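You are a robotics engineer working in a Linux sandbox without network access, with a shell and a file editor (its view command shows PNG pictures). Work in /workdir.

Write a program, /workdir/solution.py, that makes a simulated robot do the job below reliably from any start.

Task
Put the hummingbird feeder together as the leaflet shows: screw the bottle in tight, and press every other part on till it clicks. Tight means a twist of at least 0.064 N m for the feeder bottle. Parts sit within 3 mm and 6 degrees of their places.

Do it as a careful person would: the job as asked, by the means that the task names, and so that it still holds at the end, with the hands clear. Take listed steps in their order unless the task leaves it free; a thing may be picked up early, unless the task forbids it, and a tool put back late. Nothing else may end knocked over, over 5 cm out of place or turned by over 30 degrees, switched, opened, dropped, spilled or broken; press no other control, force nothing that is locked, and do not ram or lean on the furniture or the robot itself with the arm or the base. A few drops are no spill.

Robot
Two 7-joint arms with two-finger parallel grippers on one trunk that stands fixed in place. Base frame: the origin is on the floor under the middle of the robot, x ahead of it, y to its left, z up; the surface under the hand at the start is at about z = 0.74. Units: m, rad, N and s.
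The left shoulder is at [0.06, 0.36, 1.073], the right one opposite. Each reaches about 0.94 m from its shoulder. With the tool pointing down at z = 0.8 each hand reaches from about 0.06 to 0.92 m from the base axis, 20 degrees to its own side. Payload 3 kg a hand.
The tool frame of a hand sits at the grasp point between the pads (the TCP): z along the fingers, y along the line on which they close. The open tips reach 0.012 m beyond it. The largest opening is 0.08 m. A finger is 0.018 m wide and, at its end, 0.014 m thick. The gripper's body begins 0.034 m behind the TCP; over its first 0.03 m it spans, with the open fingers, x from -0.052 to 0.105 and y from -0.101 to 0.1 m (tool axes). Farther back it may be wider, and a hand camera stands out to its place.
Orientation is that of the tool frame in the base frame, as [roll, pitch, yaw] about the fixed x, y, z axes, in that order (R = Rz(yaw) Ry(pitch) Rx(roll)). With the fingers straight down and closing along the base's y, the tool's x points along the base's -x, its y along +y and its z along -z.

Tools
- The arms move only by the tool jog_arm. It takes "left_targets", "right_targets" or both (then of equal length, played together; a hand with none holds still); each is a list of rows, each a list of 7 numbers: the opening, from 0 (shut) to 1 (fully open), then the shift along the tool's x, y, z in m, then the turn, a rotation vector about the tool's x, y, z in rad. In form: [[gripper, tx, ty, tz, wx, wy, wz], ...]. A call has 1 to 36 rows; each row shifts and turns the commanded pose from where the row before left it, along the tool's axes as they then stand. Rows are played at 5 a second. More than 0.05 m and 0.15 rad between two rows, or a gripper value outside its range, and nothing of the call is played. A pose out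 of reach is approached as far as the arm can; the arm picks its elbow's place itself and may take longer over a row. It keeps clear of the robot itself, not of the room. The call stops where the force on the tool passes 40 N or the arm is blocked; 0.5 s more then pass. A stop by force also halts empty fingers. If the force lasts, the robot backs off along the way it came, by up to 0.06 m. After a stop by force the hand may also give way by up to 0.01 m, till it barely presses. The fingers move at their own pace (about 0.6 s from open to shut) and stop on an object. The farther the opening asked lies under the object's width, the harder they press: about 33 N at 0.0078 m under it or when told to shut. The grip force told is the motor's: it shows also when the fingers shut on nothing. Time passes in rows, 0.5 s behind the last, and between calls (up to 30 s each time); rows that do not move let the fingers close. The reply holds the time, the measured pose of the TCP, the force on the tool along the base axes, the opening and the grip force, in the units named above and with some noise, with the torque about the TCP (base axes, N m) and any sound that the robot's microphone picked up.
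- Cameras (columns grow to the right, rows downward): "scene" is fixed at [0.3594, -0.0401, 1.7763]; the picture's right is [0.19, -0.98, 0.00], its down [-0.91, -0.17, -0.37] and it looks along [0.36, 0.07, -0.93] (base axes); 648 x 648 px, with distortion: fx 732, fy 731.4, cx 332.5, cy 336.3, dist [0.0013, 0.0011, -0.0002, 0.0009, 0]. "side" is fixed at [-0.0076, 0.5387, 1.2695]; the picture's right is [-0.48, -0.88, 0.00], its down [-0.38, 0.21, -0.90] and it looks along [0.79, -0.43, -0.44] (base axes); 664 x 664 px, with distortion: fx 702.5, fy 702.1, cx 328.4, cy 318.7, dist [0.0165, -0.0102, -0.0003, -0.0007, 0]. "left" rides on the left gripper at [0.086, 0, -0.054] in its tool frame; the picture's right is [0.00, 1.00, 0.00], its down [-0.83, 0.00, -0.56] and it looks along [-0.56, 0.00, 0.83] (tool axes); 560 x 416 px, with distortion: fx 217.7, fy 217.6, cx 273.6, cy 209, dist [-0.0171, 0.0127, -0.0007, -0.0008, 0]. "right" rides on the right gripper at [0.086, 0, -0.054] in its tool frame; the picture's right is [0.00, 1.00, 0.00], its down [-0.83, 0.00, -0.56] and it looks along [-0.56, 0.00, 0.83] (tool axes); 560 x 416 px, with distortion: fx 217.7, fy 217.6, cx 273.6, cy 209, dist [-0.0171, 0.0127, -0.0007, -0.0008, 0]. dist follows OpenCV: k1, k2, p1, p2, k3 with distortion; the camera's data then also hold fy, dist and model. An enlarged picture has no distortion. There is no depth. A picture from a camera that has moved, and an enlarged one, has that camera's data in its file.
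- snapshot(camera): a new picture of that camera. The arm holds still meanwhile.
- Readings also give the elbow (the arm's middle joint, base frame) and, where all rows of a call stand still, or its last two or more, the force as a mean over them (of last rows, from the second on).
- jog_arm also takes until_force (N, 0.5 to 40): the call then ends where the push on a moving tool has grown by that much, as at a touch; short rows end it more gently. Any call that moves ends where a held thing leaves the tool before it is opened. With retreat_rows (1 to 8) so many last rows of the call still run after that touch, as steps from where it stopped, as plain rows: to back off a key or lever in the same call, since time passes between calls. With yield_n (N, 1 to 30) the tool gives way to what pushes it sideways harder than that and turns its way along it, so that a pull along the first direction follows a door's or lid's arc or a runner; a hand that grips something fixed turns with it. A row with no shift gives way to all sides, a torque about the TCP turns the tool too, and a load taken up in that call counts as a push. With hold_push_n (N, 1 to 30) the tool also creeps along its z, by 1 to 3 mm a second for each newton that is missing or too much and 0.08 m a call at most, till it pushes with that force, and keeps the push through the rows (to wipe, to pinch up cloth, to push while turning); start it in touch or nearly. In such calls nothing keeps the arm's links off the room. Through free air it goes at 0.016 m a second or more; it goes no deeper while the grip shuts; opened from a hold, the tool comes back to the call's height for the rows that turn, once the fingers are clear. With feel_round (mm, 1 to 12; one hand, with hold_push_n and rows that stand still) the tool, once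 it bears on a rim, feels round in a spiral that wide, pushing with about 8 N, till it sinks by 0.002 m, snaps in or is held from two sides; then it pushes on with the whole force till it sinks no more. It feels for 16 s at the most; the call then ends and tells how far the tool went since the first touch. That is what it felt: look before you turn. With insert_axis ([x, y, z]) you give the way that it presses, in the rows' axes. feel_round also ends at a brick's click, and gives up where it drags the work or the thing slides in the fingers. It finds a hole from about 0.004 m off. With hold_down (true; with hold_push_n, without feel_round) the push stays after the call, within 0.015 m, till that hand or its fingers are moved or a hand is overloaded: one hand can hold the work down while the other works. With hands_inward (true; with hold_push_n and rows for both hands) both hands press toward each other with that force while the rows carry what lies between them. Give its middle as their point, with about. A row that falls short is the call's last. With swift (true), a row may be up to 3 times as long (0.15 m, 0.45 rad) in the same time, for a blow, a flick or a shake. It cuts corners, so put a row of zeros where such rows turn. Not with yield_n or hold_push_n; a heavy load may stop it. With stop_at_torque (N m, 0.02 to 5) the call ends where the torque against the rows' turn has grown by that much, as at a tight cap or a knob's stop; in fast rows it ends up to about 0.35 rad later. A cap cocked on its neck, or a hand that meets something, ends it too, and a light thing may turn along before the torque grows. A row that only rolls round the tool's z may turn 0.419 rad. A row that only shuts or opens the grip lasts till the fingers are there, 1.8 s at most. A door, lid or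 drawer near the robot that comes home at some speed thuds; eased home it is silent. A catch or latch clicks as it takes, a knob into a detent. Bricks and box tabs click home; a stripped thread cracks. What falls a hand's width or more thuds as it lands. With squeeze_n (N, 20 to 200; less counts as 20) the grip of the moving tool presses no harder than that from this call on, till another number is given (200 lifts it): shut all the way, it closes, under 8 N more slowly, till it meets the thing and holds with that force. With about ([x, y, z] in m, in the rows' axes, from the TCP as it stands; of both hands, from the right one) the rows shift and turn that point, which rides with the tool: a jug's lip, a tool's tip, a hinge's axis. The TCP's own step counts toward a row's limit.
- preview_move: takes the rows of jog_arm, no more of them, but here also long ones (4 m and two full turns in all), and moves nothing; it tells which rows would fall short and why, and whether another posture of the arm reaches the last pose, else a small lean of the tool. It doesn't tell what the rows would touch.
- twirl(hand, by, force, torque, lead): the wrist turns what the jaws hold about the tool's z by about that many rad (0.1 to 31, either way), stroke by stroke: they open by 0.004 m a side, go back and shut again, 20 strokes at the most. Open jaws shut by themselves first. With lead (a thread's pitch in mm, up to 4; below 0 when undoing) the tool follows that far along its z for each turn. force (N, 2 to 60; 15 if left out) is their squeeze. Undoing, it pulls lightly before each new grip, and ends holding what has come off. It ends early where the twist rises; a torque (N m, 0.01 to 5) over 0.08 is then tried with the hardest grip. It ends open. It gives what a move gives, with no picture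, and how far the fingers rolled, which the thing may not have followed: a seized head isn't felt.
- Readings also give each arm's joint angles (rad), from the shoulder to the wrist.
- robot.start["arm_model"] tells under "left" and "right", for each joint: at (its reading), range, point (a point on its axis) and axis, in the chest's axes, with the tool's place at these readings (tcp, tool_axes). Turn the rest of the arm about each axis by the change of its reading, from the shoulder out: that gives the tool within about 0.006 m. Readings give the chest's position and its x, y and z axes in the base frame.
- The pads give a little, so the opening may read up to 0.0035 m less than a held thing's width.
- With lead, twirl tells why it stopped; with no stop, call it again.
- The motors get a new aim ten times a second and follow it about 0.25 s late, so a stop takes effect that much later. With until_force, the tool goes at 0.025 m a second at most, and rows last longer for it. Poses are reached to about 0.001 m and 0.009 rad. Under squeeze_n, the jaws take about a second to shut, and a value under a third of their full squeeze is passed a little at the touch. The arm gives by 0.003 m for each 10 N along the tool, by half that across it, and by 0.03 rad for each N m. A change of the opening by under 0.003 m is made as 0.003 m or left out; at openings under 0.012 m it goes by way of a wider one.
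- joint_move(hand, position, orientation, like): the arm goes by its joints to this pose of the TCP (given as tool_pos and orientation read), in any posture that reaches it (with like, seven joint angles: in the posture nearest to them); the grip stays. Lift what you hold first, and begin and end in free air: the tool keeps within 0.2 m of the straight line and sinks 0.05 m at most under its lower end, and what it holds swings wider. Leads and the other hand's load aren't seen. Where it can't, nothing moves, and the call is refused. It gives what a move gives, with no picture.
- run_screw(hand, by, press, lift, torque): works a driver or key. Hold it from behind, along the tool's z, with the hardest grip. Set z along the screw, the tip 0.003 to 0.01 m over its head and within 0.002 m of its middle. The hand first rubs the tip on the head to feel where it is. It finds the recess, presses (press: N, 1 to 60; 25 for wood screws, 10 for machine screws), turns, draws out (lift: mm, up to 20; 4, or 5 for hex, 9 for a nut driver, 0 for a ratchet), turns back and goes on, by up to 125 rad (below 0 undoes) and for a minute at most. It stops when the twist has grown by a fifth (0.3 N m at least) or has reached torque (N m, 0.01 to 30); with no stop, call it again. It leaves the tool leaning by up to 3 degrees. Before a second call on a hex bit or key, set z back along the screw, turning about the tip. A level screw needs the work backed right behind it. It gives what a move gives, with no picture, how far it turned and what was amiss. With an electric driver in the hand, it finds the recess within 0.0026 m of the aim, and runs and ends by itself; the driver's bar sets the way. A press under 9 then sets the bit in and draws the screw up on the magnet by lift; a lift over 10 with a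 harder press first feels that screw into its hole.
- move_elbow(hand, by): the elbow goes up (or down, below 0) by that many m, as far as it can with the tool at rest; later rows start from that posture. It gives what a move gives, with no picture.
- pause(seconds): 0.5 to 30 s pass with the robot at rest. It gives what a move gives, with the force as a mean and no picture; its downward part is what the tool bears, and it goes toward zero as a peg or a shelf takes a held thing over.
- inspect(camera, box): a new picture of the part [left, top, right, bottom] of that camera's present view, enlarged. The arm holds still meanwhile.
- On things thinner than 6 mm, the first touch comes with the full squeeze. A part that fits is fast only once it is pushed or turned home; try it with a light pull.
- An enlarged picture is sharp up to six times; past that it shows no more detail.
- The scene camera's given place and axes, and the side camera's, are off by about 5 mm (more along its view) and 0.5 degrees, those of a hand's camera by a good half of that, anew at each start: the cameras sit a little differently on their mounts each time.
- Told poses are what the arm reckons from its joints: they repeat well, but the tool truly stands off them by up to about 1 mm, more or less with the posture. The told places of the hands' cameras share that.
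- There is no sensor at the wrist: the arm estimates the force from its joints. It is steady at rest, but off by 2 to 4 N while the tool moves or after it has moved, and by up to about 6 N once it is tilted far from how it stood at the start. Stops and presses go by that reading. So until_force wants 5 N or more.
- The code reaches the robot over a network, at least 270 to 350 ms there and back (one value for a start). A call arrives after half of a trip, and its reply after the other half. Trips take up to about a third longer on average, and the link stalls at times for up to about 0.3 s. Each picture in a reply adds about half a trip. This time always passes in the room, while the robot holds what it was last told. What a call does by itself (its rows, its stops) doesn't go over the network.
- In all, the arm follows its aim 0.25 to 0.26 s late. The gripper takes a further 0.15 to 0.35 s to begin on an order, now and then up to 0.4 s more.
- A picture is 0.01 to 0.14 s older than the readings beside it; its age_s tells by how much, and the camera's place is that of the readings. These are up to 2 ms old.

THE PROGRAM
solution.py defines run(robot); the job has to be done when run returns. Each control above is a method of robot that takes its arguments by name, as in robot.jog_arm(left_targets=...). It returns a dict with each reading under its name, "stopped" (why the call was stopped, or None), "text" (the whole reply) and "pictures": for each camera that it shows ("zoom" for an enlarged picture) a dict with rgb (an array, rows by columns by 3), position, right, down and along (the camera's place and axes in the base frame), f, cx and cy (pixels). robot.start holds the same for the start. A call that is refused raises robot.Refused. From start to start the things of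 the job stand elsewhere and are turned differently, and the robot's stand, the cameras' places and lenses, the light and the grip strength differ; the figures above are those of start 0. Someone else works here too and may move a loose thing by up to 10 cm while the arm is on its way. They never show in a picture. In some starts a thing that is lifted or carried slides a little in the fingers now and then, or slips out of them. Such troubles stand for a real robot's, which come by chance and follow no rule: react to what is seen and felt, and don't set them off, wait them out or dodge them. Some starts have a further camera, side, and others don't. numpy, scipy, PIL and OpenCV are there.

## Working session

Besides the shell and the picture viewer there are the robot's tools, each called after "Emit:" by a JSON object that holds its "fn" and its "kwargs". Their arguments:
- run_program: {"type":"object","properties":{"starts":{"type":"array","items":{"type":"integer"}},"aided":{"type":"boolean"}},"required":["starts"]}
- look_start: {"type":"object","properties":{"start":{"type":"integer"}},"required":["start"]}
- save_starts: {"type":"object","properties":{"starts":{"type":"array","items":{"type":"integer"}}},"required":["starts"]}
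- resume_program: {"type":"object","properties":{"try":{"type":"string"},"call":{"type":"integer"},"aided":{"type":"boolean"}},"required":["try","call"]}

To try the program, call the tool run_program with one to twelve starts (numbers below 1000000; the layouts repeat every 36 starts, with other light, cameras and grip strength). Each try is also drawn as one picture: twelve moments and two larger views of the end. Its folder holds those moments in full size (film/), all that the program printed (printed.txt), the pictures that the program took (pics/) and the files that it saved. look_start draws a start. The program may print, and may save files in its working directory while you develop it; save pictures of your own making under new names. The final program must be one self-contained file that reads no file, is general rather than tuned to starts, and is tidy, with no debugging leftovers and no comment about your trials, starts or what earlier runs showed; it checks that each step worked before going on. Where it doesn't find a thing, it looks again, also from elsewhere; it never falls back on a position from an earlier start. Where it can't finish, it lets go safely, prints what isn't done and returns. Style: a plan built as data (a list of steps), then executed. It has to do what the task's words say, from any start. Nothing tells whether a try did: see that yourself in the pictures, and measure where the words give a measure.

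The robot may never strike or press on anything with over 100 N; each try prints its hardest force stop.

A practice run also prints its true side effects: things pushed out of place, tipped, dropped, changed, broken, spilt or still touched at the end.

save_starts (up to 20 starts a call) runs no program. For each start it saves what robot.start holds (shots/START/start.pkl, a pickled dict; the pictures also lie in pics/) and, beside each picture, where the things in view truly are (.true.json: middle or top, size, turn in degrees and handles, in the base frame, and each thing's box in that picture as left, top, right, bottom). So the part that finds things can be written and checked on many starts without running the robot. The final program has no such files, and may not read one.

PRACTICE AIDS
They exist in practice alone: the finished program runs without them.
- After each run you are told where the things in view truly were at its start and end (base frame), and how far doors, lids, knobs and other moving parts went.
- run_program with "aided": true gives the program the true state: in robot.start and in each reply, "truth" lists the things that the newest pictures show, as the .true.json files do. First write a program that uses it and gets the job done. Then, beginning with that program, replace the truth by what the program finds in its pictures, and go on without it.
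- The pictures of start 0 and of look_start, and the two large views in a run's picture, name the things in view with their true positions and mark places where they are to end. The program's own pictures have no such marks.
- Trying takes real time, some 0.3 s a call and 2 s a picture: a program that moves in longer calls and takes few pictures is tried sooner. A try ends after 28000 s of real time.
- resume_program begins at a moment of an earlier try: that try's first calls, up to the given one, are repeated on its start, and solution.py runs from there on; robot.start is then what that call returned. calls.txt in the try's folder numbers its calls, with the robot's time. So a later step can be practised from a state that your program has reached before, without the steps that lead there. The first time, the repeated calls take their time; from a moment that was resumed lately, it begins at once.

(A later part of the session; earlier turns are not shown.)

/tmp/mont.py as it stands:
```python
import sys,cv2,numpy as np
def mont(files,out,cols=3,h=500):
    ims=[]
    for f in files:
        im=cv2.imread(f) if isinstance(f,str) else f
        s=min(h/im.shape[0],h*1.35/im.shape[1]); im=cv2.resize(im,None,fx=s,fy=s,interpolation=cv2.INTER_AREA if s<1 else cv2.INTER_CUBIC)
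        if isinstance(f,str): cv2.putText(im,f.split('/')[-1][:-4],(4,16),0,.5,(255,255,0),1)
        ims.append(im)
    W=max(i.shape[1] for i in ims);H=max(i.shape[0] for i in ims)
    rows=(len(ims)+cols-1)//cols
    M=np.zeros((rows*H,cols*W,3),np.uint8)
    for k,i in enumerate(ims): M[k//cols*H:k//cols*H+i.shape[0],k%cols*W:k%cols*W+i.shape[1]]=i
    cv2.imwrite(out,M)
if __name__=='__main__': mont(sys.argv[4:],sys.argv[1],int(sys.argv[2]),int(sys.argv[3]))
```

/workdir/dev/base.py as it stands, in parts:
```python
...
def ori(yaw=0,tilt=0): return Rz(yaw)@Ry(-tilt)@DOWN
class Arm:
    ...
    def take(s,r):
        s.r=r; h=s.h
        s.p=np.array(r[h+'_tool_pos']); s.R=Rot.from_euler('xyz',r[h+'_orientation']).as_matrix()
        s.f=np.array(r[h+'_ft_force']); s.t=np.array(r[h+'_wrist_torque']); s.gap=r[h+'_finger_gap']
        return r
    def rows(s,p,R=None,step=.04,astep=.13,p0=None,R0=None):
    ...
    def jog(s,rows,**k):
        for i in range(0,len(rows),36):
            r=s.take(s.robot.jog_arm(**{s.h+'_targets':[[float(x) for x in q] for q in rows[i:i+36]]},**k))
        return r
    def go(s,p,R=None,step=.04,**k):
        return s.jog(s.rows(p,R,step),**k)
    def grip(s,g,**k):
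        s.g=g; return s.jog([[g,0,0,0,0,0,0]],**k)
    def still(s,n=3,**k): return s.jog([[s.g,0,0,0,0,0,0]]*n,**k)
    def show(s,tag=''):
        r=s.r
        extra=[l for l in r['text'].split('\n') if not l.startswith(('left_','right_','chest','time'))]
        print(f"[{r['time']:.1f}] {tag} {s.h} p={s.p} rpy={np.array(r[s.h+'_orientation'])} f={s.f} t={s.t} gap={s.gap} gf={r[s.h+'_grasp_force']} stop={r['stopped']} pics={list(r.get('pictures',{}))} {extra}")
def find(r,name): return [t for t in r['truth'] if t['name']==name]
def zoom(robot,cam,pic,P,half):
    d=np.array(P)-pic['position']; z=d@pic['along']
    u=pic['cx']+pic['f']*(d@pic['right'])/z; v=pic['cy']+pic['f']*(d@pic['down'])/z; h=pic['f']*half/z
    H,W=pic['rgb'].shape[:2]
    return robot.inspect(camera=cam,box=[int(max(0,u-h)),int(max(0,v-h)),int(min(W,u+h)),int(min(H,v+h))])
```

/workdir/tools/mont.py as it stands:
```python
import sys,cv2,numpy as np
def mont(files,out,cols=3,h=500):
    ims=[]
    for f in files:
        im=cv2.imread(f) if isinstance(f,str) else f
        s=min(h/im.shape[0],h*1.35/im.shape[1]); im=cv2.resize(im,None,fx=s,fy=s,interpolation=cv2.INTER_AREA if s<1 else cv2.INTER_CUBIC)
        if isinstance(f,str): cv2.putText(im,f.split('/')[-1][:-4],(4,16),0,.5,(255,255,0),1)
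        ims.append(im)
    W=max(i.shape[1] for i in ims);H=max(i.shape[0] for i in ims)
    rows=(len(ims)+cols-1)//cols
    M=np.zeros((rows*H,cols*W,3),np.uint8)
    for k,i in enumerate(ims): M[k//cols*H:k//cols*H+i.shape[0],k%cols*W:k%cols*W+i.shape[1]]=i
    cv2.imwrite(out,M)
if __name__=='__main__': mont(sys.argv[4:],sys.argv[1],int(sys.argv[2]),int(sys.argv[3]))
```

View /tmp/a.png

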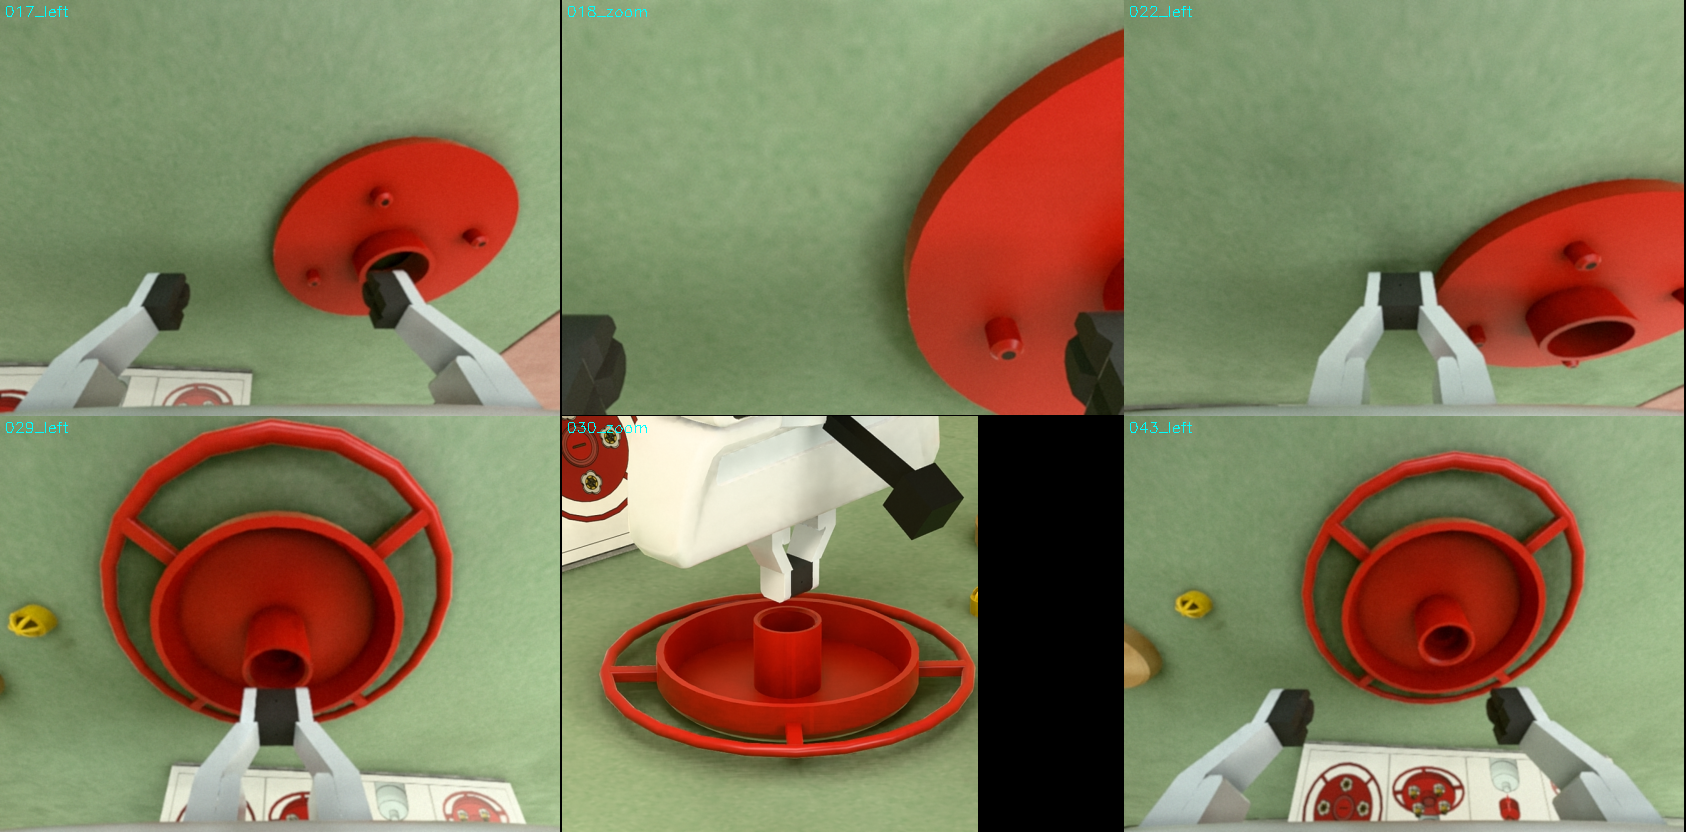

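```bash
cd /workdir; cat > tools/meas.py <<'E'
import json,numpy as np,cv2
def cam(f):
    c=json.load(open(f.replace('.png','.json'))); return {k:np.array(v) if isinstance(v,list) else v for k,v in c.items()}
def bp(c,u,v,z):
    d=c['along']+(u-c['cx'])/c['f']*c['right']+(v-c['cy'])/c['f']*c['down']
    return c['position']+d*(z-c['position'][2])/d[2]
E
python3 - <<'E'
import sys; sys.path.insert(0,'/workdir/tools')
from meas import *
np.set_printoptions(precision=4,suppress=True)
P='runs/003_start0/pics/'
c=cam(P+'007_zoom.png'); k=648/400
pts=np.array([bp(c,(u-400)*k,v*k,.759) for u,v in [(508,131),(661,104),(677,241),(519,269)]])
m=pts.mean(0); print(m,np.linalg.norm(pts-m,axis=1),np.degrees(np.arctan2((pts-m)[:,1],(pts-m)[:,0])))
a=bp(c,139*k,180*k,.765);b=bp(c,236*k,175*k,.765);print('collar',np.linalg.norm(a-b))
c=cam(P+'006_zoom.png')
pts=np.array([bp(c,u*k,v*k,.76) for u,v in [(93,76),(326,96),(308,315),(61,297)]])
m=pts.mean(0); print(m,np.linalg.norm(pts-m,axis=1),np.degrees(np.arctan2((pts-m)[:,1],(pts-m)[:,0])))
E
cat >> dev/base.py <<'E'
def goto(A,p,R=None,step=.04,tol=.0007,n=2):
    for i in range(n):
        A.jog(A.rows(p,R,step)+[[A.g,0,0,0,0,0,0]])
        if A.r['stopped']: A.show('STOP'); return
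        if np.linalg.norm(A.p-p)<tol: return
def look(A): return A.robot.snapshot(camera=A.h)
def near(r,name,p):
    c=find(r,name); return min(c,key=lambda t:np.linalg.norm(np.array(t['centre'][:2])-p[:2]))
def press(A,forces,tag):
    for f in forces:
        A.still(6,hold_push_n=f); A.show(f'{tag} push {f}')
        if 'click' in A.r['text'].lower(): break
def unload(A):
    A.jog([[A.g,*(A.R.T@[0,0,max(0,A.f[2])*.0003]),0,0,0]]+[[A.g,0,0,0,0,0,0]]*2); A.show('unload')
E
sed -i "s/extra=\[l for l in r\['text'\].split('\\\\n') if not l.startswith(('left_','right_','chest','time'))\]/extra=[l for l in r['text'].split('\\\\n') if not l.startswith(('left_','right_','chest','time','left joints','right joints','stopped'))]/; s/ pics={list(r.get('pictures',{}))}//; s/stop={r\['stopped'\]}/stop={(r['stopped'] or '')[:90]}/" dev/base.py
cat > dev/e2.py <<'E'
def short(t): return t['name'],t['centre'],t['yaw'],t['tilt'],t['foot_top_z']
def run(robot):
    L=Arm(robot,'left'); T=robot.start
    c=np.array(find(T,'feeder cover')[0]['centre']); d=np.array(find(T,'nectar dish')[0]['centre'])
    for i in range(2):
        goto(L,[c[0],c[1],.82],ori()); r=look(L); c=np.array(find(r,'feeder cover')[0]['centre'])
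    goto(L,[c[0],c[1],.7655],ori()); L.show('at')
    L.grip(0); L.show('grip'); look(L)
    goto(L,[c[0],c[1],.83],ori()); L.show('lift'); 
    goto(L,[d[0],d[1],.83],ori()); r=look(L); d=np.array(find(r,'nectar dish')[0]['centre'])
    goto(L,[d[0],d[1],.80],ori()); L.show('over dish')
    r=look(L); print(short(find(r,'feeder cover')[0]),short(find(r,'nectar dish')[0]))
    side=T['pictures']['side']
    zoom(robot,'side',side,d+[0,0,.02],.11)
    L.go([d[0],d[1],.77],ori(),step=.002,until_force=6); L.show('touch')
    r=zoom(robot,'side',side,d+[0,0,.02],.11); print(short(find(r,'feeder cover')[0]),short(find(r,'nectar dish')[0]))
    press(L,(6,10,14,18,22,26,30),'cover'); unload(L)
    L.grip(.8); L.show('open'); goto(L,[d[0],d[1],.86],ori()); L.show('up')
    r=zoom(robot,'side',side,d+[0,0,.02],.11); print(short(find(r,'feeder cover')[0]),short(find(r,'nectar dish')[0]))
    look(L)
    f=np.array(near(T,'feeder flower',[.585,.279])['centre']); L.g=.6
    for i in range(2):
        goto(L,[f[0],f[1],.81],ori()); r=look(L); f=np.array(near(r,'feeder flower',f)['centre'])
    zoom(robot,'left',r['pictures']['left'],f,.025)
    goto(L,[f[0],f[1],.7535],ori()); L.show('at'); r=look(L); zoom(robot,'left',r['pictures']['left'],f,.03)
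    L.grip(0); L.show('grip'); zoom(robot,'left',r['pictures']['left'],f,.03)
    goto(L,[f[0],f[1],.82],ori()); r=look(L); zoom(robot,'left',r['pictures']['left'],L.p,.03); print(short(near(r,'feeder flower',f)),L.p)
    zoom(robot,'side',side,L.p,.03)
E
cat dev/base.py dev/e2.py > solution.py; grep -n "extra=" dev/base.py
```

```text
[0.7686 0.3825 0.759 ] [0.0504 0.0504 0.0507 0.0506] [  67.1305  -22.699  -112.7168  156.9305]
collar 0.04430848329497224
[0.8104 0.122  0.76  ] [0.0988 0.0971 0.0984 0.0985] [  50.5019  -38.7917 -128.6783  141.4139]
37:        extra=[l for l in r['text'].split('\n') if not l.startswith(('left_','right_','chest','time','left joints','right joints','stopped'))]
```

Emit:
{"fn": "run_program", "kwargs": {"starts": [1], "aided": true}}

```text
start 1: the program ran to its end; ended at 62 s after 46 calls; force stops 0; side effects: feeder flower is still touched; picture: runs/005_start1/film.png
truly, at the start (base frame, m): nectar dish middle [0.738, 0.075, 0.761], turned -89.0 degrees; feeder cover middle [0.746, 0.402, 0.752], turned 110.0 degrees; feeder flower middle [0.583, -0.05, 0.749], turned 123.0 degrees; bee guard middle [0.526, 0.114, 0.748], turned 0.0 degrees; feeder flower middle [0.563, 0.074, 0.749], turned 89.0 degrees; bee guard middle [0.631, -0.227, 0.748], turned 99.0 degrees; feeder flower middle [0.585, 0.279, 0.749], turned -15.0 degrees; bee guard middle [0.729, -0.078, 0.748], turned -42.0 degrees; feeder flower middle [0.564, 0.475, 0.749], turned 120.0 degrees; bee guard middle [0.572, -0.182, 0.748], turned 35.0 degrees; feeder bottle middle [0.702, -0.345, 0.768], turned 116.0 degrees; hanger cap middle [0.626, -0.283, 0.76], turned -146.0 degrees; draining peg middle [0.772, -0.179, 0.761], turned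 -90.0 degrees
truly, at the end (base frame, m): nectar dish middle [0.74, 0.075, 0.761], turned -89.0 degrees; feeder cover middle [0.74, 0.075, 0.77], turned 110.0 degrees; feeder flower middle [0.583, -0.05, 0.749], turned 123.0 degrees; bee guard middle [0.526, 0.114, 0.748], turned 0.0 degrees; feeder flower middle [0.563, 0.074, 0.749], turned 89.0 degrees; bee guard middle [0.631, -0.227, 0.748], turned 99.0 degrees; feeder flower middle [0.584, 0.279, 0.816], turned -15.0 degrees; bee guard middle [0.729, -0.078, 0.748], turned -42.0 degrees; feeder flower middle [0.564, 0.475, 0.749], turned 120.0 degrees; bee guard middle [0.572, -0.182, 0.748], turned 35.0 degrees; feeder bottle middle [0.702, -0.345, 0.768], turned 116.0 degrees; hanger cap middle [0.626, -0.283, 0.76], turned -146.0 degrees; draining peg middle [0.772, -0.179, 0.761], turned -90.0 degrees
 rpy=[ 3.135 -0.002  3.141] f=[-0.7  0.6  0.8] t=[-0.21 -0.14 -0.02] gap=0.0432 gf=30.8 stop= []
('feeder cover', [0.738, 0.075, 0.787], 110.0, 0, [0.774, 0.8]) ('nectar dish', [0.738, 0.076, 0.761], -89.0, 0, [0.74, 0.782])
[22.4] touch left p=[0.739  0.0755 0.7843] rpy=[3.142 0.002 3.141] f=[-0.1  0.2  2.6] t=[-0.14  0.08 -0.16] gap=0.0432 gf=30.7 stop=stopped in row 11 (left hand): the force on the tool changed by as much as was asked; the  []
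('feeder cover', [0.739, 0.075, 0.771], 110.0, 0, [0.758, 0.784]) ('nectar dish', [0.739, 0.075, 0.761], -89.0, 0, [0.74, 0.782])
[25.0] cover push 6 left p=[0.7388 0.0752 0.7841] rpy=[3.14  0.002 3.141] f=[-0.3  0.6  6.1] t=[-0.11  0.07 -0.1 ] gap=0.0432 gf=31.1 stop= []
[27.1] cover push 10 left p=[0.7393 0.0752 0.7841] rpy=[3.14  0.002 3.141] f=[-1.5  1.5  9.8] t=[-0.09  0.12 -0.1 ] gap=0.0432 gf=31.1 stop= []
[29.2] cover push 14 left p=[0.7393 0.0752 0.784 ] rpy=[3.14  0.003 3.141] f=[-1.3  1.2 14.4] t=[-0.09  0.14 -0.1 ] gap=0.0432 gf=30.5 stop= []
[31.3] cover push 18 left p=[0.7395 0.075  0.784 ] rpy=[3.14  0.006 3.141] f=[-4.4  3.4 18.2] t=[-0.06  0.14 -0.11] gap=0.0432 gf=31.4 stop= []
[33.4] cover push 22 left p=[0.7395 0.0751 0.7839] rpy=[-3.142  0.007  3.141] f=[-4.8  2.7 21.3] t=[-0.06  0.13 -0.11] gap=0.0432 gf=31.1 stop= []
[35.5] cover push 26 left p=[0.7399 0.0751 0.7825] rpy=[-3.14   0.009 -3.14 ] f=[-6.5  5.1 23.6] t=[-0.17  0.13  0.  ] gap=0.0432 gf=30.9 stop= ['heard: snap']
[37.6] cover push 30 left p=[0.7403 0.0749 0.7824] rpy=[-3.14   0.011 -3.14 ] f=[-5.8  4.7 27.6] t=[-0.13  0.18  0.03] gap=0.0432 gf=30.9 stop= []
[39.1] unload left p=[0.7402 0.075  0.7824] rpy=[-3.14   0.011 -3.14 ] f=[-2.1  1.3 14.9] t=[-0.05 -0.01  0.05] gap=0.0432 gf=31.0 stop= []
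[41.2] open left p=[0.74   0.0751 0.7823] rpy=[-3.14   0.009 -3.14 ] f=[0.2 0.2 1.7] t=[-0.05  0.14 -0.06] gap=0.0643 gf=0.0 stop= []
[44.0] up left p=[0.7381 0.0759 0.8594] rpy=[ 3.14 -0.01 -3.14] f=[-0.2  0.7  0.1] t=[-0.07  0.04 -0.2 ] gap=0.0643 gf=0.0 stop= []
('feeder cover', [0.74, 0.075, 0.77], 110.0, 0, [0.757, 0.782]) ('nectar dish', [0.74, 0.075, 0.761], -89.0, 0, [0.74, 0.782])
[54.6] at left p=[0.5851 0.2795 0.7532] rpy=[-3.14   0.002  3.142] f=[ 0.3 -0.5  1.1] t=[0.09 0.14 0.23] gap=0.0483 gf=0.0 stop= []
[57.8] grip left p=[0.5854 0.2791 0.7534] rpy=[ 3.136  0.    -3.141] f=[0.6 0.2 1.6] t=[-0.29  0.1   0.11] gap=0.0307 gf=32.3 stop= []
('feeder flower', [0.584, 0.279, 0.816], -15.0, 0, [0.807, 0.826]) [0.5847 0.279  0.8203]
```

```bash
cd /workdir; P=runs/005_start1/pics; ls $P/*.png | tail -n +5 | tr '\n' ' '; F=($(ls $P/*.png | tail -n +7)); python3 tools/mont.py /tmp/a.png 4 350 ${F[@]}; head -c 1200 runs/005_start1/printed.txt
```

```text
runs/005_start1/pics/003_left.png runs/005_start1/pics/006_left.png runs/005_start1/pics/009_left.png runs/005_start1/pics/014_left.png runs/005_start1/pics/017_left.png runs/005_start1/pics/018_zoom.png runs/005_start1/pics/020_zoom.png runs/005_start1/pics/036_zoom.png runs/005_start1/pics/037_left.png runs/005_start1/pics/041_left.png runs/005_start1/pics/043_left.png runs/005_start1/pics/044_zoom.png runs/005_start1/pics/048_left.png runs/005_start1/pics/049_zoom.png runs/005_start1/pics/051_zoom.png runs/005_start1/pics/054_left.png runs/005_start1/pics/055_zoom.png runs/005_start1/pics/056_zoom.png [8.4] at left p=[0.7465 0.4018 0.7657] rpy=[-3.141  0.    -3.141] f=[ 1.2 -0.2  1.8] t=[0.04 0.26 0.04] gap=0.08 gf=0.0 stop= []
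[10.3] grip left p=[0.7464 0.4019 0.7658] rpy=[-3.141  0.    -3.141] f=[ 1.4 -0.2  2.5] t=[-0.05  0.2   0.07] gap=0.0432 gf=31.4 stop= []
[12.3] lift left p=[0.7464 0.4023 0.83  ] rpy=[-3.141  0.    -3.141] f=[ 0.3  0.9 -0.2] t=[-0.02 -0.03 -0.16] gap=0.0432 gf=30.8 stop= []
[18.2] over dish left p=[0.7384 0.0755 0.8002] rpy=[ 3.135 -0.002  3.141] f=[-0.7  0.6  0.8] t=[-0.21 -0.14 -0.02] gap=0.0432 gf=30.8 stop= []
('feeder cover', [0.738, 0.075, 0.787], 110.0, 0, [0.774, 0.8]) ('nectar dish', [0.738, 0.076, 0.761], -89.0, 0, [0.74, 0.782])
[22.4] touch left p=[0.739  0.0755 0.7843] rpy=[3.142 0.002 3.141] f=[-0.1  0.2  2.6] t=[-0.14  0.08 -0.16] gap=0.0432 gf=30.7 stop=stopped in row 11 (left hand): the force on the tool changed by as much as was asked; the  []
('feeder cover', [0.739, 0.075, 0.771], 110.0, 0, [0.758, 0.784]) ('nectar dish', [0.739, 0.075, 0.761], -89.0, 0, [0.74, 0.782])
[25.0] cover push 6 left p=[0.7388 0.0752 0.7841] rpy=[3.14  0.002 3.141] f=[-0.3  0.6  6.1] t=[-0.11  0.07 -0.1 ] gap=0.0432 gf=31.1 stop= []
[27.1] cover push 10 left
```

View /tmp/a.png

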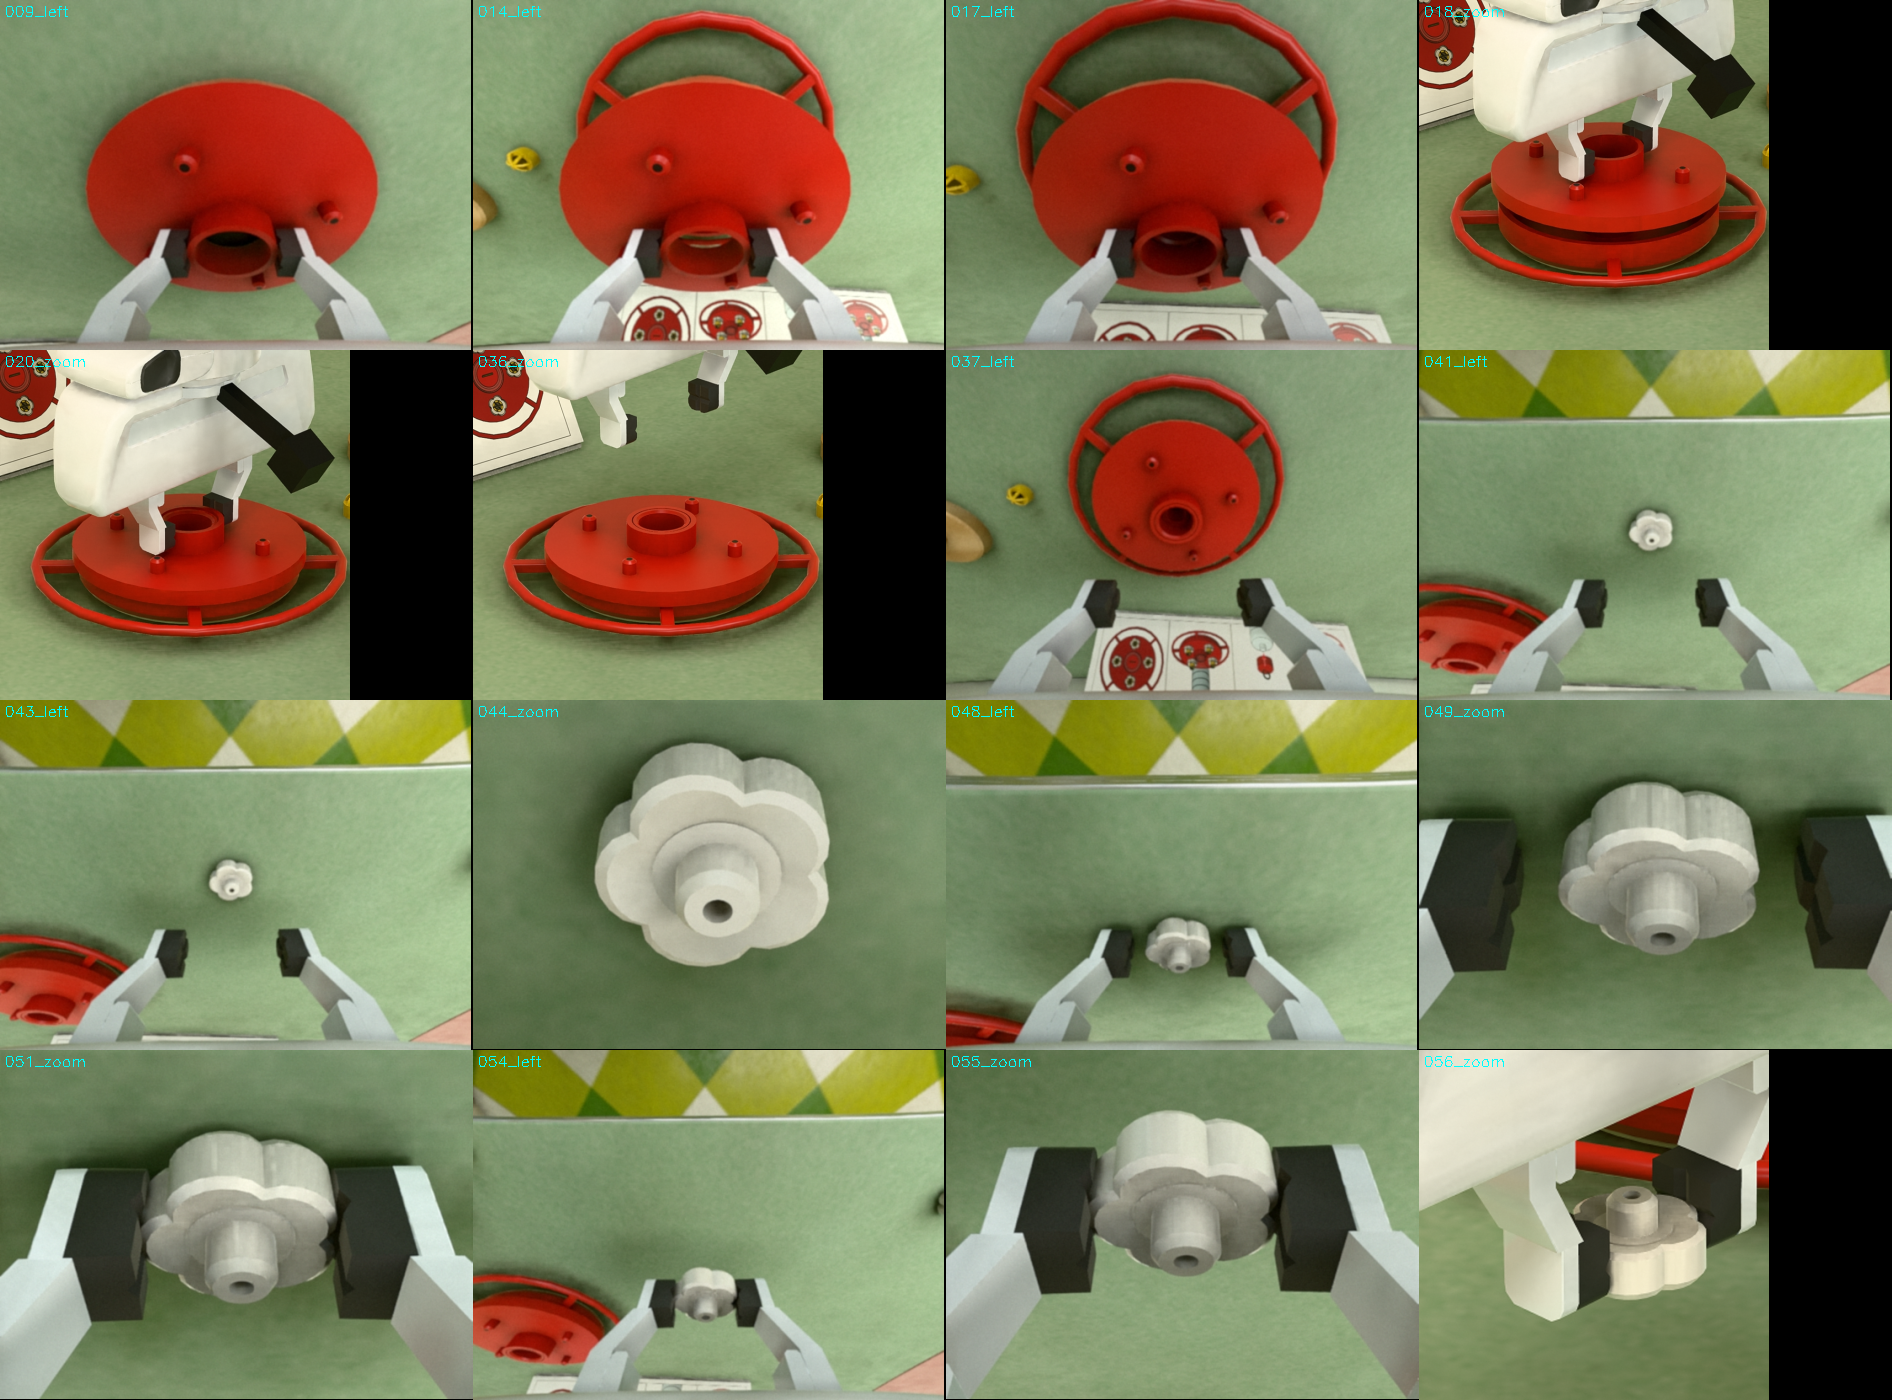

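```bash
cd /workdir; python3 - <<'E'
s=open('dev/base.py').read()
s=s.replace("if 'click' in A.r['text'].lower(): break","if 'heard' in A.r['text'].lower(): break")
s=s.replace("if np.linalg.norm(A.p-p)<tol: return","if np.linalg.norm(A.p-p)<tol and (R is None or Rot.from_matrix(A.R.T@R).magnitude()<.005): return")
s+='''
def short(t): return t['name'],t['centre'],t['yaw'],t['tilt'],t['foot_top_z']
'''
open('dev/base.py','w').write(s)
E
cat > dev/e3.py <<'E'
def run(robot):
    L=Arm(robot,'left'); L.take(robot.pause(seconds=.5)); L.g=0
    side=robot.snapshot(camera='side')['pictures']['side']
    d=np.array([.740,.075]); 
    def peg(k): a=np.radians(110+90*k); return d+.0505*np.array([np.cos(a),np.sin(a)])
    def insert(q,z0,z1,tag,name,forces=(6,10,14,18,22,26,30)):
        goto(L,[*q,.83],ori()); goto(L,[*q,z0],ori()); L.show('over')
        r=look(L); zoom(robot,'left',r['pictures']['left'],L.p-[0,0,.015],.035)
        L.go([*q,z1],ori(),step=.002,until_force=6); L.show('touch')
        r=zoom(robot,'side',side,L.p,.04); print(short(near(r,name,q)))
        press(L,forces,tag)
        r=zoom(robot,'side',side,L.p,.04); print(short(near(r,name,q)),[short(t) for t in find(r,'nectar dish')])
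        L.still(); L.show('still'); L.grip(min(1,(L.gap+.012)/.08)); L.show('open'); L.still(); L.show('still')
        goto(L,[*q,.84],ori()); r=look(L); zoom(robot,'left',r['pictures']['left'],[*q,.775],.03);print(short(near(r,name,q)))
        return np.array(near(r,name,q)['centre'][:2]), np.array(find(r,'feeder cover')[0]['centre'][:2])
    def pick(name,f,g):
        f=np.array(f); L.g=g
        for i in range(2):
            goto(L,[f[0],f[1],.82],ori()); r=look(L); f=np.array(near(r,name,f)['centre'])
        zoom(robot,'left',r['pictures']['left'],f,.025)
        goto(L,[f[0],f[1],.7535],ori()); L.grip(0); L.show('grip')
        goto(L,[f[0],f[1],.83],ori()); r=look(L); zoom(robot,'left',r['pictures']['left'],L.p,.025); print(short(near(r,name,f)),L.p)
    q,d=insert(peg(0)+[.0007,0],.797,.77,'flower','feeder flower')
    pick('bee guard',[.526,.114],.45)
    q,d=insert(q,.807,.78,'guard','bee guard')
    pick('feeder flower',[.563,.074],.6)
    q,d=insert(peg(1)+[0,.002],.797,.77,'flower','feeder flower')
    pick('feeder flower',[.583,-.05],.6)
    q,d=insert(peg(2)+[-.003,0],.797,.77,'flower','feeder flower',forces=(6,10))
E
cat dev/base.py dev/e3.py > solution.py
```

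```text
(no output)
```

Emit:
{"fn": "resume_program", "kwargs": {"try": "runs/005_start1", "call": 46, "aided": true}}

```text
start 1: the program ran to its end; ended at 220 s after 120 calls; force stops 0; side effects: none; picture: runs/006_start1/film.png
truly, at the start (base frame, m): nectar dish middle [0.738, 0.075, 0.761], turned -89.0 degrees; feeder cover middle [0.746, 0.402, 0.752], turned 110.0 degrees; feeder flower middle [0.583, -0.05, 0.749], turned 123.0 degrees; bee guard middle [0.526, 0.114, 0.748], turned 0.0 degrees; feeder flower middle [0.563, 0.074, 0.749], turned 89.0 degrees; bee guard middle [0.631, -0.227, 0.748], turned 99.0 degrees; feeder flower middle [0.585, 0.279, 0.749], turned -15.0 degrees; bee guard middle [0.729, -0.078, 0.748], turned -42.0 degrees; feeder flower middle [0.564, 0.475, 0.749], turned 120.0 degrees; bee guard middle [0.572, -0.182, 0.748], turned 35.0 degrees; feeder bottle middle [0.702, -0.345, 0.768], turned 116.0 degrees; hanger cap middle [0.626, -0.283, 0.76], turned -146.0 degrees; draining peg middle [0.772, -0.179, 0.761], turned -90.0 degrees
truly, at the end (base frame, m): nectar dish middle [0.747, 0.067, 0.761], turned -89.0 degrees; feeder cover middle [0.747, 0.067, 0.77], turned 110.0 degrees; feeder flower middle [0.764, 0.02, 0.778], turned 122.0 degrees; bee guard middle [0.714, 0.076, 0.776], turned -21.0 degrees; feeder flower middle [0.7, 0.05, 0.776], turned 68.0 degrees; bee guard middle [0.631, -0.227, 0.748], turned 99.0 degrees; feeder flower middle [0.73, 0.114, 0.778], turned -19.0 degrees; bee guard middle [0.729, -0.078, 0.748], turned -42.0 degrees; feeder flower middle [0.564, 0.475, 0.749], turned 120.0 degrees; bee guard middle [0.572, -0.182, 0.748], turned 35.0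 degrees; feeder bottle middle [0.702, -0.345, 0.768], turned 116.0 degrees; hanger cap middle [0.626, -0.283, 0.76], turned -146.0 degrees; draining peg middle [0.772, -0.179, 0.761], turned -90.0 degrees; leaflet middle [1.05, 0.151, 0.873], turned -97.0 degrees
], 68.0, 1, [0.773, 0.792])
[170.9] flower push 6 left p=[0.6992 0.0504 0.7821] rpy=[-3.14  -0.002  3.133] f=[0.6 0.1 4.7] t=[-0.07  0.17  0.1 ] gap=0.0298 gf=32.8 stop= []
[173.0] flower push 10 left p=[0.6998 0.0507 0.781 ] rpy=[-3.141  0.     3.131] f=[-2.4  0.2 10.1] t=[ 0.12 -0.07  0.03] gap=0.0298 gf=32.2 stop= ['heard: snap']
('feeder flower', [0.7, 0.05, 0.776], 68.0, 0, [0.767, 0.786]) [('nectar dish', [0.747, 0.067, 0.761], -89.0, 0, [0.74, 0.782])]
[175.1] still left p=[0.6999 0.0506 0.781 ] rpy=[-3.14   0.     3.131] f=[-2.   0.2 10. ] t=[ 0.11 -0.03  0.04] gap=0.0298 gf=32.0 stop= []
[177.0] open left p=[0.6998 0.0507 0.781 ] rpy=[-3.141  0.     3.131] f=[0.9 0.  1.4] t=[ 0.04 -0.05  0.05] gap=0.0416 gf=0.1 stop= []
[178.4] still left p=[0.6998 0.0507 0.7811] rpy=[-3.141  0.     3.131] f=[0.9 0.1 1.4] t=[ 0.03 -0.04  0.05] gap=0.0416 gf=0.1 stop= []
('feeder flower', [0.7, 0.05, 0.776], 68.0, 0, [0.767, 0.786])
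[194.9] grip left p=[ 0.5836 -0.0502  0.7528] rpy=[ 3.138 -0.002  3.138] f=[1.7 0.6 1.2] t=[-0.2   0.23  0.02] gap=0.0307 gf=31.9 stop= []
('feeder flower', [0.583, -0.051, 0.827], 124.0, 1, [0.817, 0.836]) [ 0.583  -0.0506  0.8303]
[202.6] over left p=[0.7609 0.0193 0.7965] rpy=[3.138 0.    3.14 ] f=[0.2 0.8 0.6] t=[-0.07 -0.06  0.  ] gap=0.0307 gf=32.0 stop= []
[205.5] touch left p=[0.7612 0.0195 0.7944] rpy=[3.138 0.    3.14 ] f=[0.5 0.5 1.2] t=[-0.06 -0.07 -0.04] gap=0.0307 gf=31.5 stop=stopped in row 5 (left hand): the force on the tool changed by as much as was asked; the c []
('feeder flower', [0.761, 0.019, 0.791], 123.0, 0, [0.781, 0.8])
[208.3] flower push 6 left p=[0.7616 0.0187 0.794 ] rpy=[3.135 0.    3.14 ] f=[-0.3  0.6  5.2] t=[-0.06 -0.04 -0.05] gap=0.0307 gf=31.6 stop= []
[210.3] flower push 10 left p=[0.7617 0.0186 0.7938] rpy=[ 3.131  0.    -3.141] f=[-2.2  1.   9.5] t=[ 0.08  0.02 -0.02] gap=0.0307 gf=32.2 stop= []
('feeder flower', [0.762, 0.018, 0.79], 124.0, 1, [0.781, 0.8]) [('nectar dish', [0.747, 0.067, 0.761], -89.0, 0, [0.74, 0.782])]
[212.4] still left p=[0.7617 0.0186 0.7938] rpy=[ 3.131  0.    -3.141] f=[-2.   1.1  9.6] t=[ 0.06  0.02 -0.02] gap=0.0307 gf=31.7 stop= []
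[214.5] open left p=[0.7614 0.0187 0.794 ] rpy=[ 3.129  0.    -3.141] f=[-0.2  0.   1.4] t=[-0.12 -0.1  -0.1 ] gap=0.0426 gf=0.0 stop= []
[216.0] still left p=[0.7615 0.0188 0.794 ] rpy=[ 3.131  0.    -3.141] f=[-0.1  0.1  1.2] t=[-0.12 -0.1  -0.1 ] gap=0.0426 gf=0.0 stop= []
('feeder flower', [0.764, 0.02, 0.778], 122.0, 0, [0.768, 0.787])
```

```bash
cd /workdir; cut -c1-200 runs/006_start1/printed.txt | head -48; P=runs/006_start1/pics; F=($(ls $P/*zoom.png | tail -n 19 | head -16)); python3 tools/mont.py /tmp/a.png 4 330 ${F[@]}
```

```text
[68.4] over left p=[0.7235 0.1225 0.7975] rpy=[-3.141 -0.002 -3.141] f=[0.8 0.  1. ] t=[0.09 0.05 0.11] gap=0.0307 gf=31.7 stop= []
[71.4] touch left p=[0.7243 0.1225 0.7942] rpy=[-3.14  -0.002 -3.141] f=[0.2 0.9 1.3] t=[-0.01  0.07  0.04] gap=0.0307 gf=32.0 stop=stopped in row 5 (left hand): the force on the tool changed by as mu
('feeder flower', [0.723, 0.122, 0.79], -15.0, 0, [0.781, 0.8])
[74.2] flower push 6 left p=[0.724  0.1223 0.7937] rpy=[-3.137  0.     3.14 ] f=[-1.9  1.5  6.3] t=[-0.39  0.06 -0.09] gap=0.0307 gf=32.1 stop= []
[76.3] flower push 10 left p=[0.7243 0.122  0.7933] rpy=[-3.131  0.005 -3.141] f=[-1.4  1.2 10.5] t=[-0.46  0.02  0.03] gap=0.0307 gf=32.4 stop= []
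[78.4] flower push 14 left p=[0.7244 0.122  0.7931] rpy=[-3.129  0.007  3.14 ] f=[-2.7  1.9 13.1] t=[-0.52  0.04  0.  ] gap=0.0307 gf=32.2 stop= []
[80.5] flower push 18 left p=[0.7245 0.1219 0.7925] rpy=[-3.124  0.009  3.138] f=[-5.   3.3 17.7] t=[-0.65  0.02 -0.05] gap=0.0307 gf=31.8 stop= []
[82.6] flower push 22 left p=[0.7253 0.1215 0.7919] rpy=[-3.121  0.011  3.136] f=[-6.6  4.4 21.9] t=[-0.77 -0.01 -0.08] gap=0.0307 gf=32.1 stop= []
[84.7] flower push 26 left p=[0.7258 0.1211 0.7914] rpy=[-3.117  0.014  3.136] f=[-6.   4.4 25.8] t=[-0.85 -0.18 -0.13] gap=0.0307 gf=31.2 stop= []
[86.8] flower push 30 left p=[0.7258 0.1223 0.7826] rpy=[-3.135  0.011  3.141] f=[-6.1  5.5 26.8] t=[-0.21  0.15  0.06] gap=0.031 gf=32.2 stop= []
('feeder flower', [0.725, 0.122, 0.785], -15.0, 4, [0.774, 0.796]) [('nectar dish', [0.745, 0.069, 0.761], -89.0, 0, [0.74, 0.782])]
[89.0] still left p=[0.726  0.1222 0.7826] rpy=[-3.135  0.011  3.141] f=[-5.7  5.4 26.7] t=[-0.23  0.14  0.06] gap=0.031 gf=32.4 stop= []
[91.3] open left p=[0.7264 0.122  0.7823] rpy=[-3.135  0.011  3.141] f=[0.  0.5 0.6] t=[-0.28 -0.03 -0.06] gap=0.0429 gf=0.0 stop= []
[92.8] still left p=[0.7265 0.122  0.7824] rpy=[-3.135  0.011  3.141] f=[0.  0.5 0.5] t=[-0.28 -0.03 -0.06] gap=0.0429 gf=0.1 stop= []
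('feeder flower', [0.724, 0.123, 0.782], -12.0, 28, [0.763, 0.8])
[107.4] grip left p=[0.5258 0.1139 0.7546] rpy=[ 3.142  0.001 -3.14 ] f=[-0.6  0.2  0.4] t=[-0.21 -0.24 -0.06] gap=0.0166 gf=32.0 stop= []
('bee guard', [0.526, 0.114, 0.824], 0.0, 0, [0.816, 0.832]) [0.5254 0.1145 0.8304]
[116.1] over left p=[0.7238 0.1231 0.8065] rpy=[-3.136  0.     3.135] f=[ 0.1 -0.1  1.1] t=[-0.15  0.04  0.04] gap=0.0166 gf=32.1 stop= []
[119.0] touch left p=[0.7243 0.1231 0.8033] rpy=[-3.136  0.     3.135] f=[-1.5  0.9  3.9] t=[-0.2  -0.11  0.01] gap=0.0166 gf=31.7 stop=stopped in row 5 (left hand): the force on the tool changed by a
('bee guard', [0.725, 0.123, 0.797], -1.0, 1, [0.789, 0.805])
[121.6] guard push 6 left p=[0.7241 0.1226 0.8032] rpy=[-3.134  0.003  3.135] f=[ 0.5 -1.2  6.6] t=[-0.05 -0.04  0.06] gap=0.0166 gf=31.6 stop= []
[123.7] guard push 10 left p=[0.7249 0.1225 0.8032] rpy=[-3.133  0.005  3.135] f=[-0.2 -0.3  9.4] t=[-0.05 -0.1  -0.05] gap=0.0166 gf=32.0 stop= []
[126.0] guard push 14 left p=[0.725  0.1225 0.8032] rpy=[-3.133  0.005  3.135] f=[-2.1  0.5 13.2] t=[-0.04 -0.1  -0.05] gap=0.0166 gf=31.6 stop= []
[128.0] guard push 18 left p=[0.7256 0.1222 0.803 ] rpy=[-3.131  0.009  3.134] f=[-2.4  2.1 17.6] t=[-0.15 -0.15 -0.04] gap=0.0166 gf=32.0 stop= []
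[130.2] guard push 22 left p=[0.7258 0.1222 0.8029] rpy=[-3.129  0.01   3.134] f=[-4.5  2.8 21.4] t=[-0.15 -0.13 -0.04] gap=0.0166 gf=32.3 stop= []
[132.3] guard push 26 left p=[0.7268 0.1222 0.8029] rpy=[-3.128  0.012  3.135] f=[-5.   3.5 25.4] t=[-0.21  0.03 -0.08] gap=0.0166 gf=32.1 stop= []
[134.4] guard push 30 left p=[0.7269 0.1222 0.8028] rpy=[-3.126  0.016  3.134] f=[-5.8  3.5 30. ] t=[-0.25  0.02 -0.09] gap=0.0166 gf=31.9 stop= []
('bee guard', [0.727, 0.122, 0.797], -1.0, 2, [0.789, 0.806]) [('nectar dish', [0.746, 0.066, 0.761], -89.0, 0, [0.74, 0.782])]
[136.6] still left p=[0.7271 0.1222 0.8028] rpy=[-3.126  0.016  3.134] f=[-5.3  3.2 29.8] t=[-0.25  0.02 -0.09] gap=0.0166 gf=32.2 stop= []
[138.7] open left p=[0.7279 0.1227 0.8032] rpy=[-3.126  0.016  3.134] f=[ 0.1 -0.2 -0.9] t=[ 0.05  0.11 -0.18] gap=0.0285 gf=0.1 stop= []
[140.2] still left p=[0.7279 0.1226 0.8033] rpy=[-3.126  0.016  3.134] f=[ 0.1 -0.1 -0.8] t=[ 0.03  0.11 -0.19] gap=0.0285 gf=0.0 stop= []
('bee guard', [0.733, 0.125, 0.791], 10.0, 28, [0.779, 0.804])
[155.1] grip left p=[0.5627 0.0739 0.7538] rpy=[3.138 0.    3.138] f=[0.9 0.2 0.8] t=[-0.06  0.09  0.14] gap=0.0307 gf=32.0 stop= []
('feeder flower', [0.563, 0.073, 0.825], 68.0, 0, [0.816, 0.834]) [0.5631 0.0738 0.8294]
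[164.6] over left p=[0.6988 0.0504 0.7968] rpy=[ 3.138  0.004 -3.14 ] f=[0.9 0.4 0.5] t=[-0.15  0.05  0.09] gap=0.0298 gf=32.3 stop= []
[168.2] touch left p=[0.6994 0.0496 0.7869] rpy=[-3.14  -0.004  3.133] f=[0.  0.7 2. ] t=[-0.1   0.24 -0.06] gap=0.0298 gf=32.1 stop=stopped in row 8 (left hand): the force on the tool changed by as m
('feeder flower', [0.699, 0.049, 0.783], 68.0, 1, [0.773, 0.792])
[170.9] flower push 6 left p=[0.6992 0.0504 0.7821] rpy=[-3.14  -0.002  3.133] f=[0.6 0.1 4.7] t=[-0.07  0.17  0.1 ] gap=0.0298 gf=32.8 stop= []
[173.0] flower push 10 left p=[0.6998 0.0507 0.781 ] rpy=[-3.141  0.     3.131] f=[-2.4  0.2 10.1] t=[ 0.12 -0.07  0.03] gap=0.0298 gf=32.2 stop= ['heard: snap']
('feeder flower', [0.7, 0.05, 0.776], 68.0, 0, [0.767, 0.786]) [('nectar dish', [0.747, 0.067, 0.761], -89.0, 0, [0.74, 0.782])]
[175.1] still left p=[0.6999 0.0506 0.781 ] rpy=[-3.14   0.     3.131] f=[-2.   0.2 10. ] t=[ 0.11 -0.03  0.04] gap=0.0298 gf=32.0 stop= []
[177.0] open left p=[0.6998 0.0507 0.781 ] rpy=[-3.141  0.     3.131] f=[0.9 0.  1.4] t=[ 0.04 -0.05  0.05] gap=0.0416 gf=0.1 stop= []
[178.4] still left p=[0.6998 0.0507 0.7811] rpy=[-3.141  0.     3.131] f=[0.9 0.1 1.4] t=[ 0.03 -0.04  0.05] gap=0.0416 gf=0.1 stop= []
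('feeder flower', [0.7, 0.05, 0.776], 68.0, 0, [0.767, 0.786])
[194.9] grip left p=[ 0.5836 -0.0502  0.7528] rpy=[ 3.138 -0.002  3.138] f=[1.7 0.6 1.2] t=[-0.2   0.23  0.02] gap=0.0307 gf=31.9 stop= []
('feeder flower', [0.583, -0.051, 0.827], 124.0, 1, [0.817, 0.836]) [ 0.583  -0.0506  0.8303]
[202.6] over left p=[0.7609 0.0193 0.7965] rpy=[3.138 0.    3.14 ] f=[0.2 0.8 0.6] t=[-0.07 -0.06  0.  ] gap=0.0307 gf=32.0 stop= []
[205.5] touch left p=[0.7612 0.0195 0.7944] rpy=[3.138 0.    3.14 ] f=[0.5 0.5 1.2] t=[-0.06 -0.07 -0.04] gap=0.0307 gf=31.5 stop=stopped in row 5 (left hand): the force on the tool changed by as much
```

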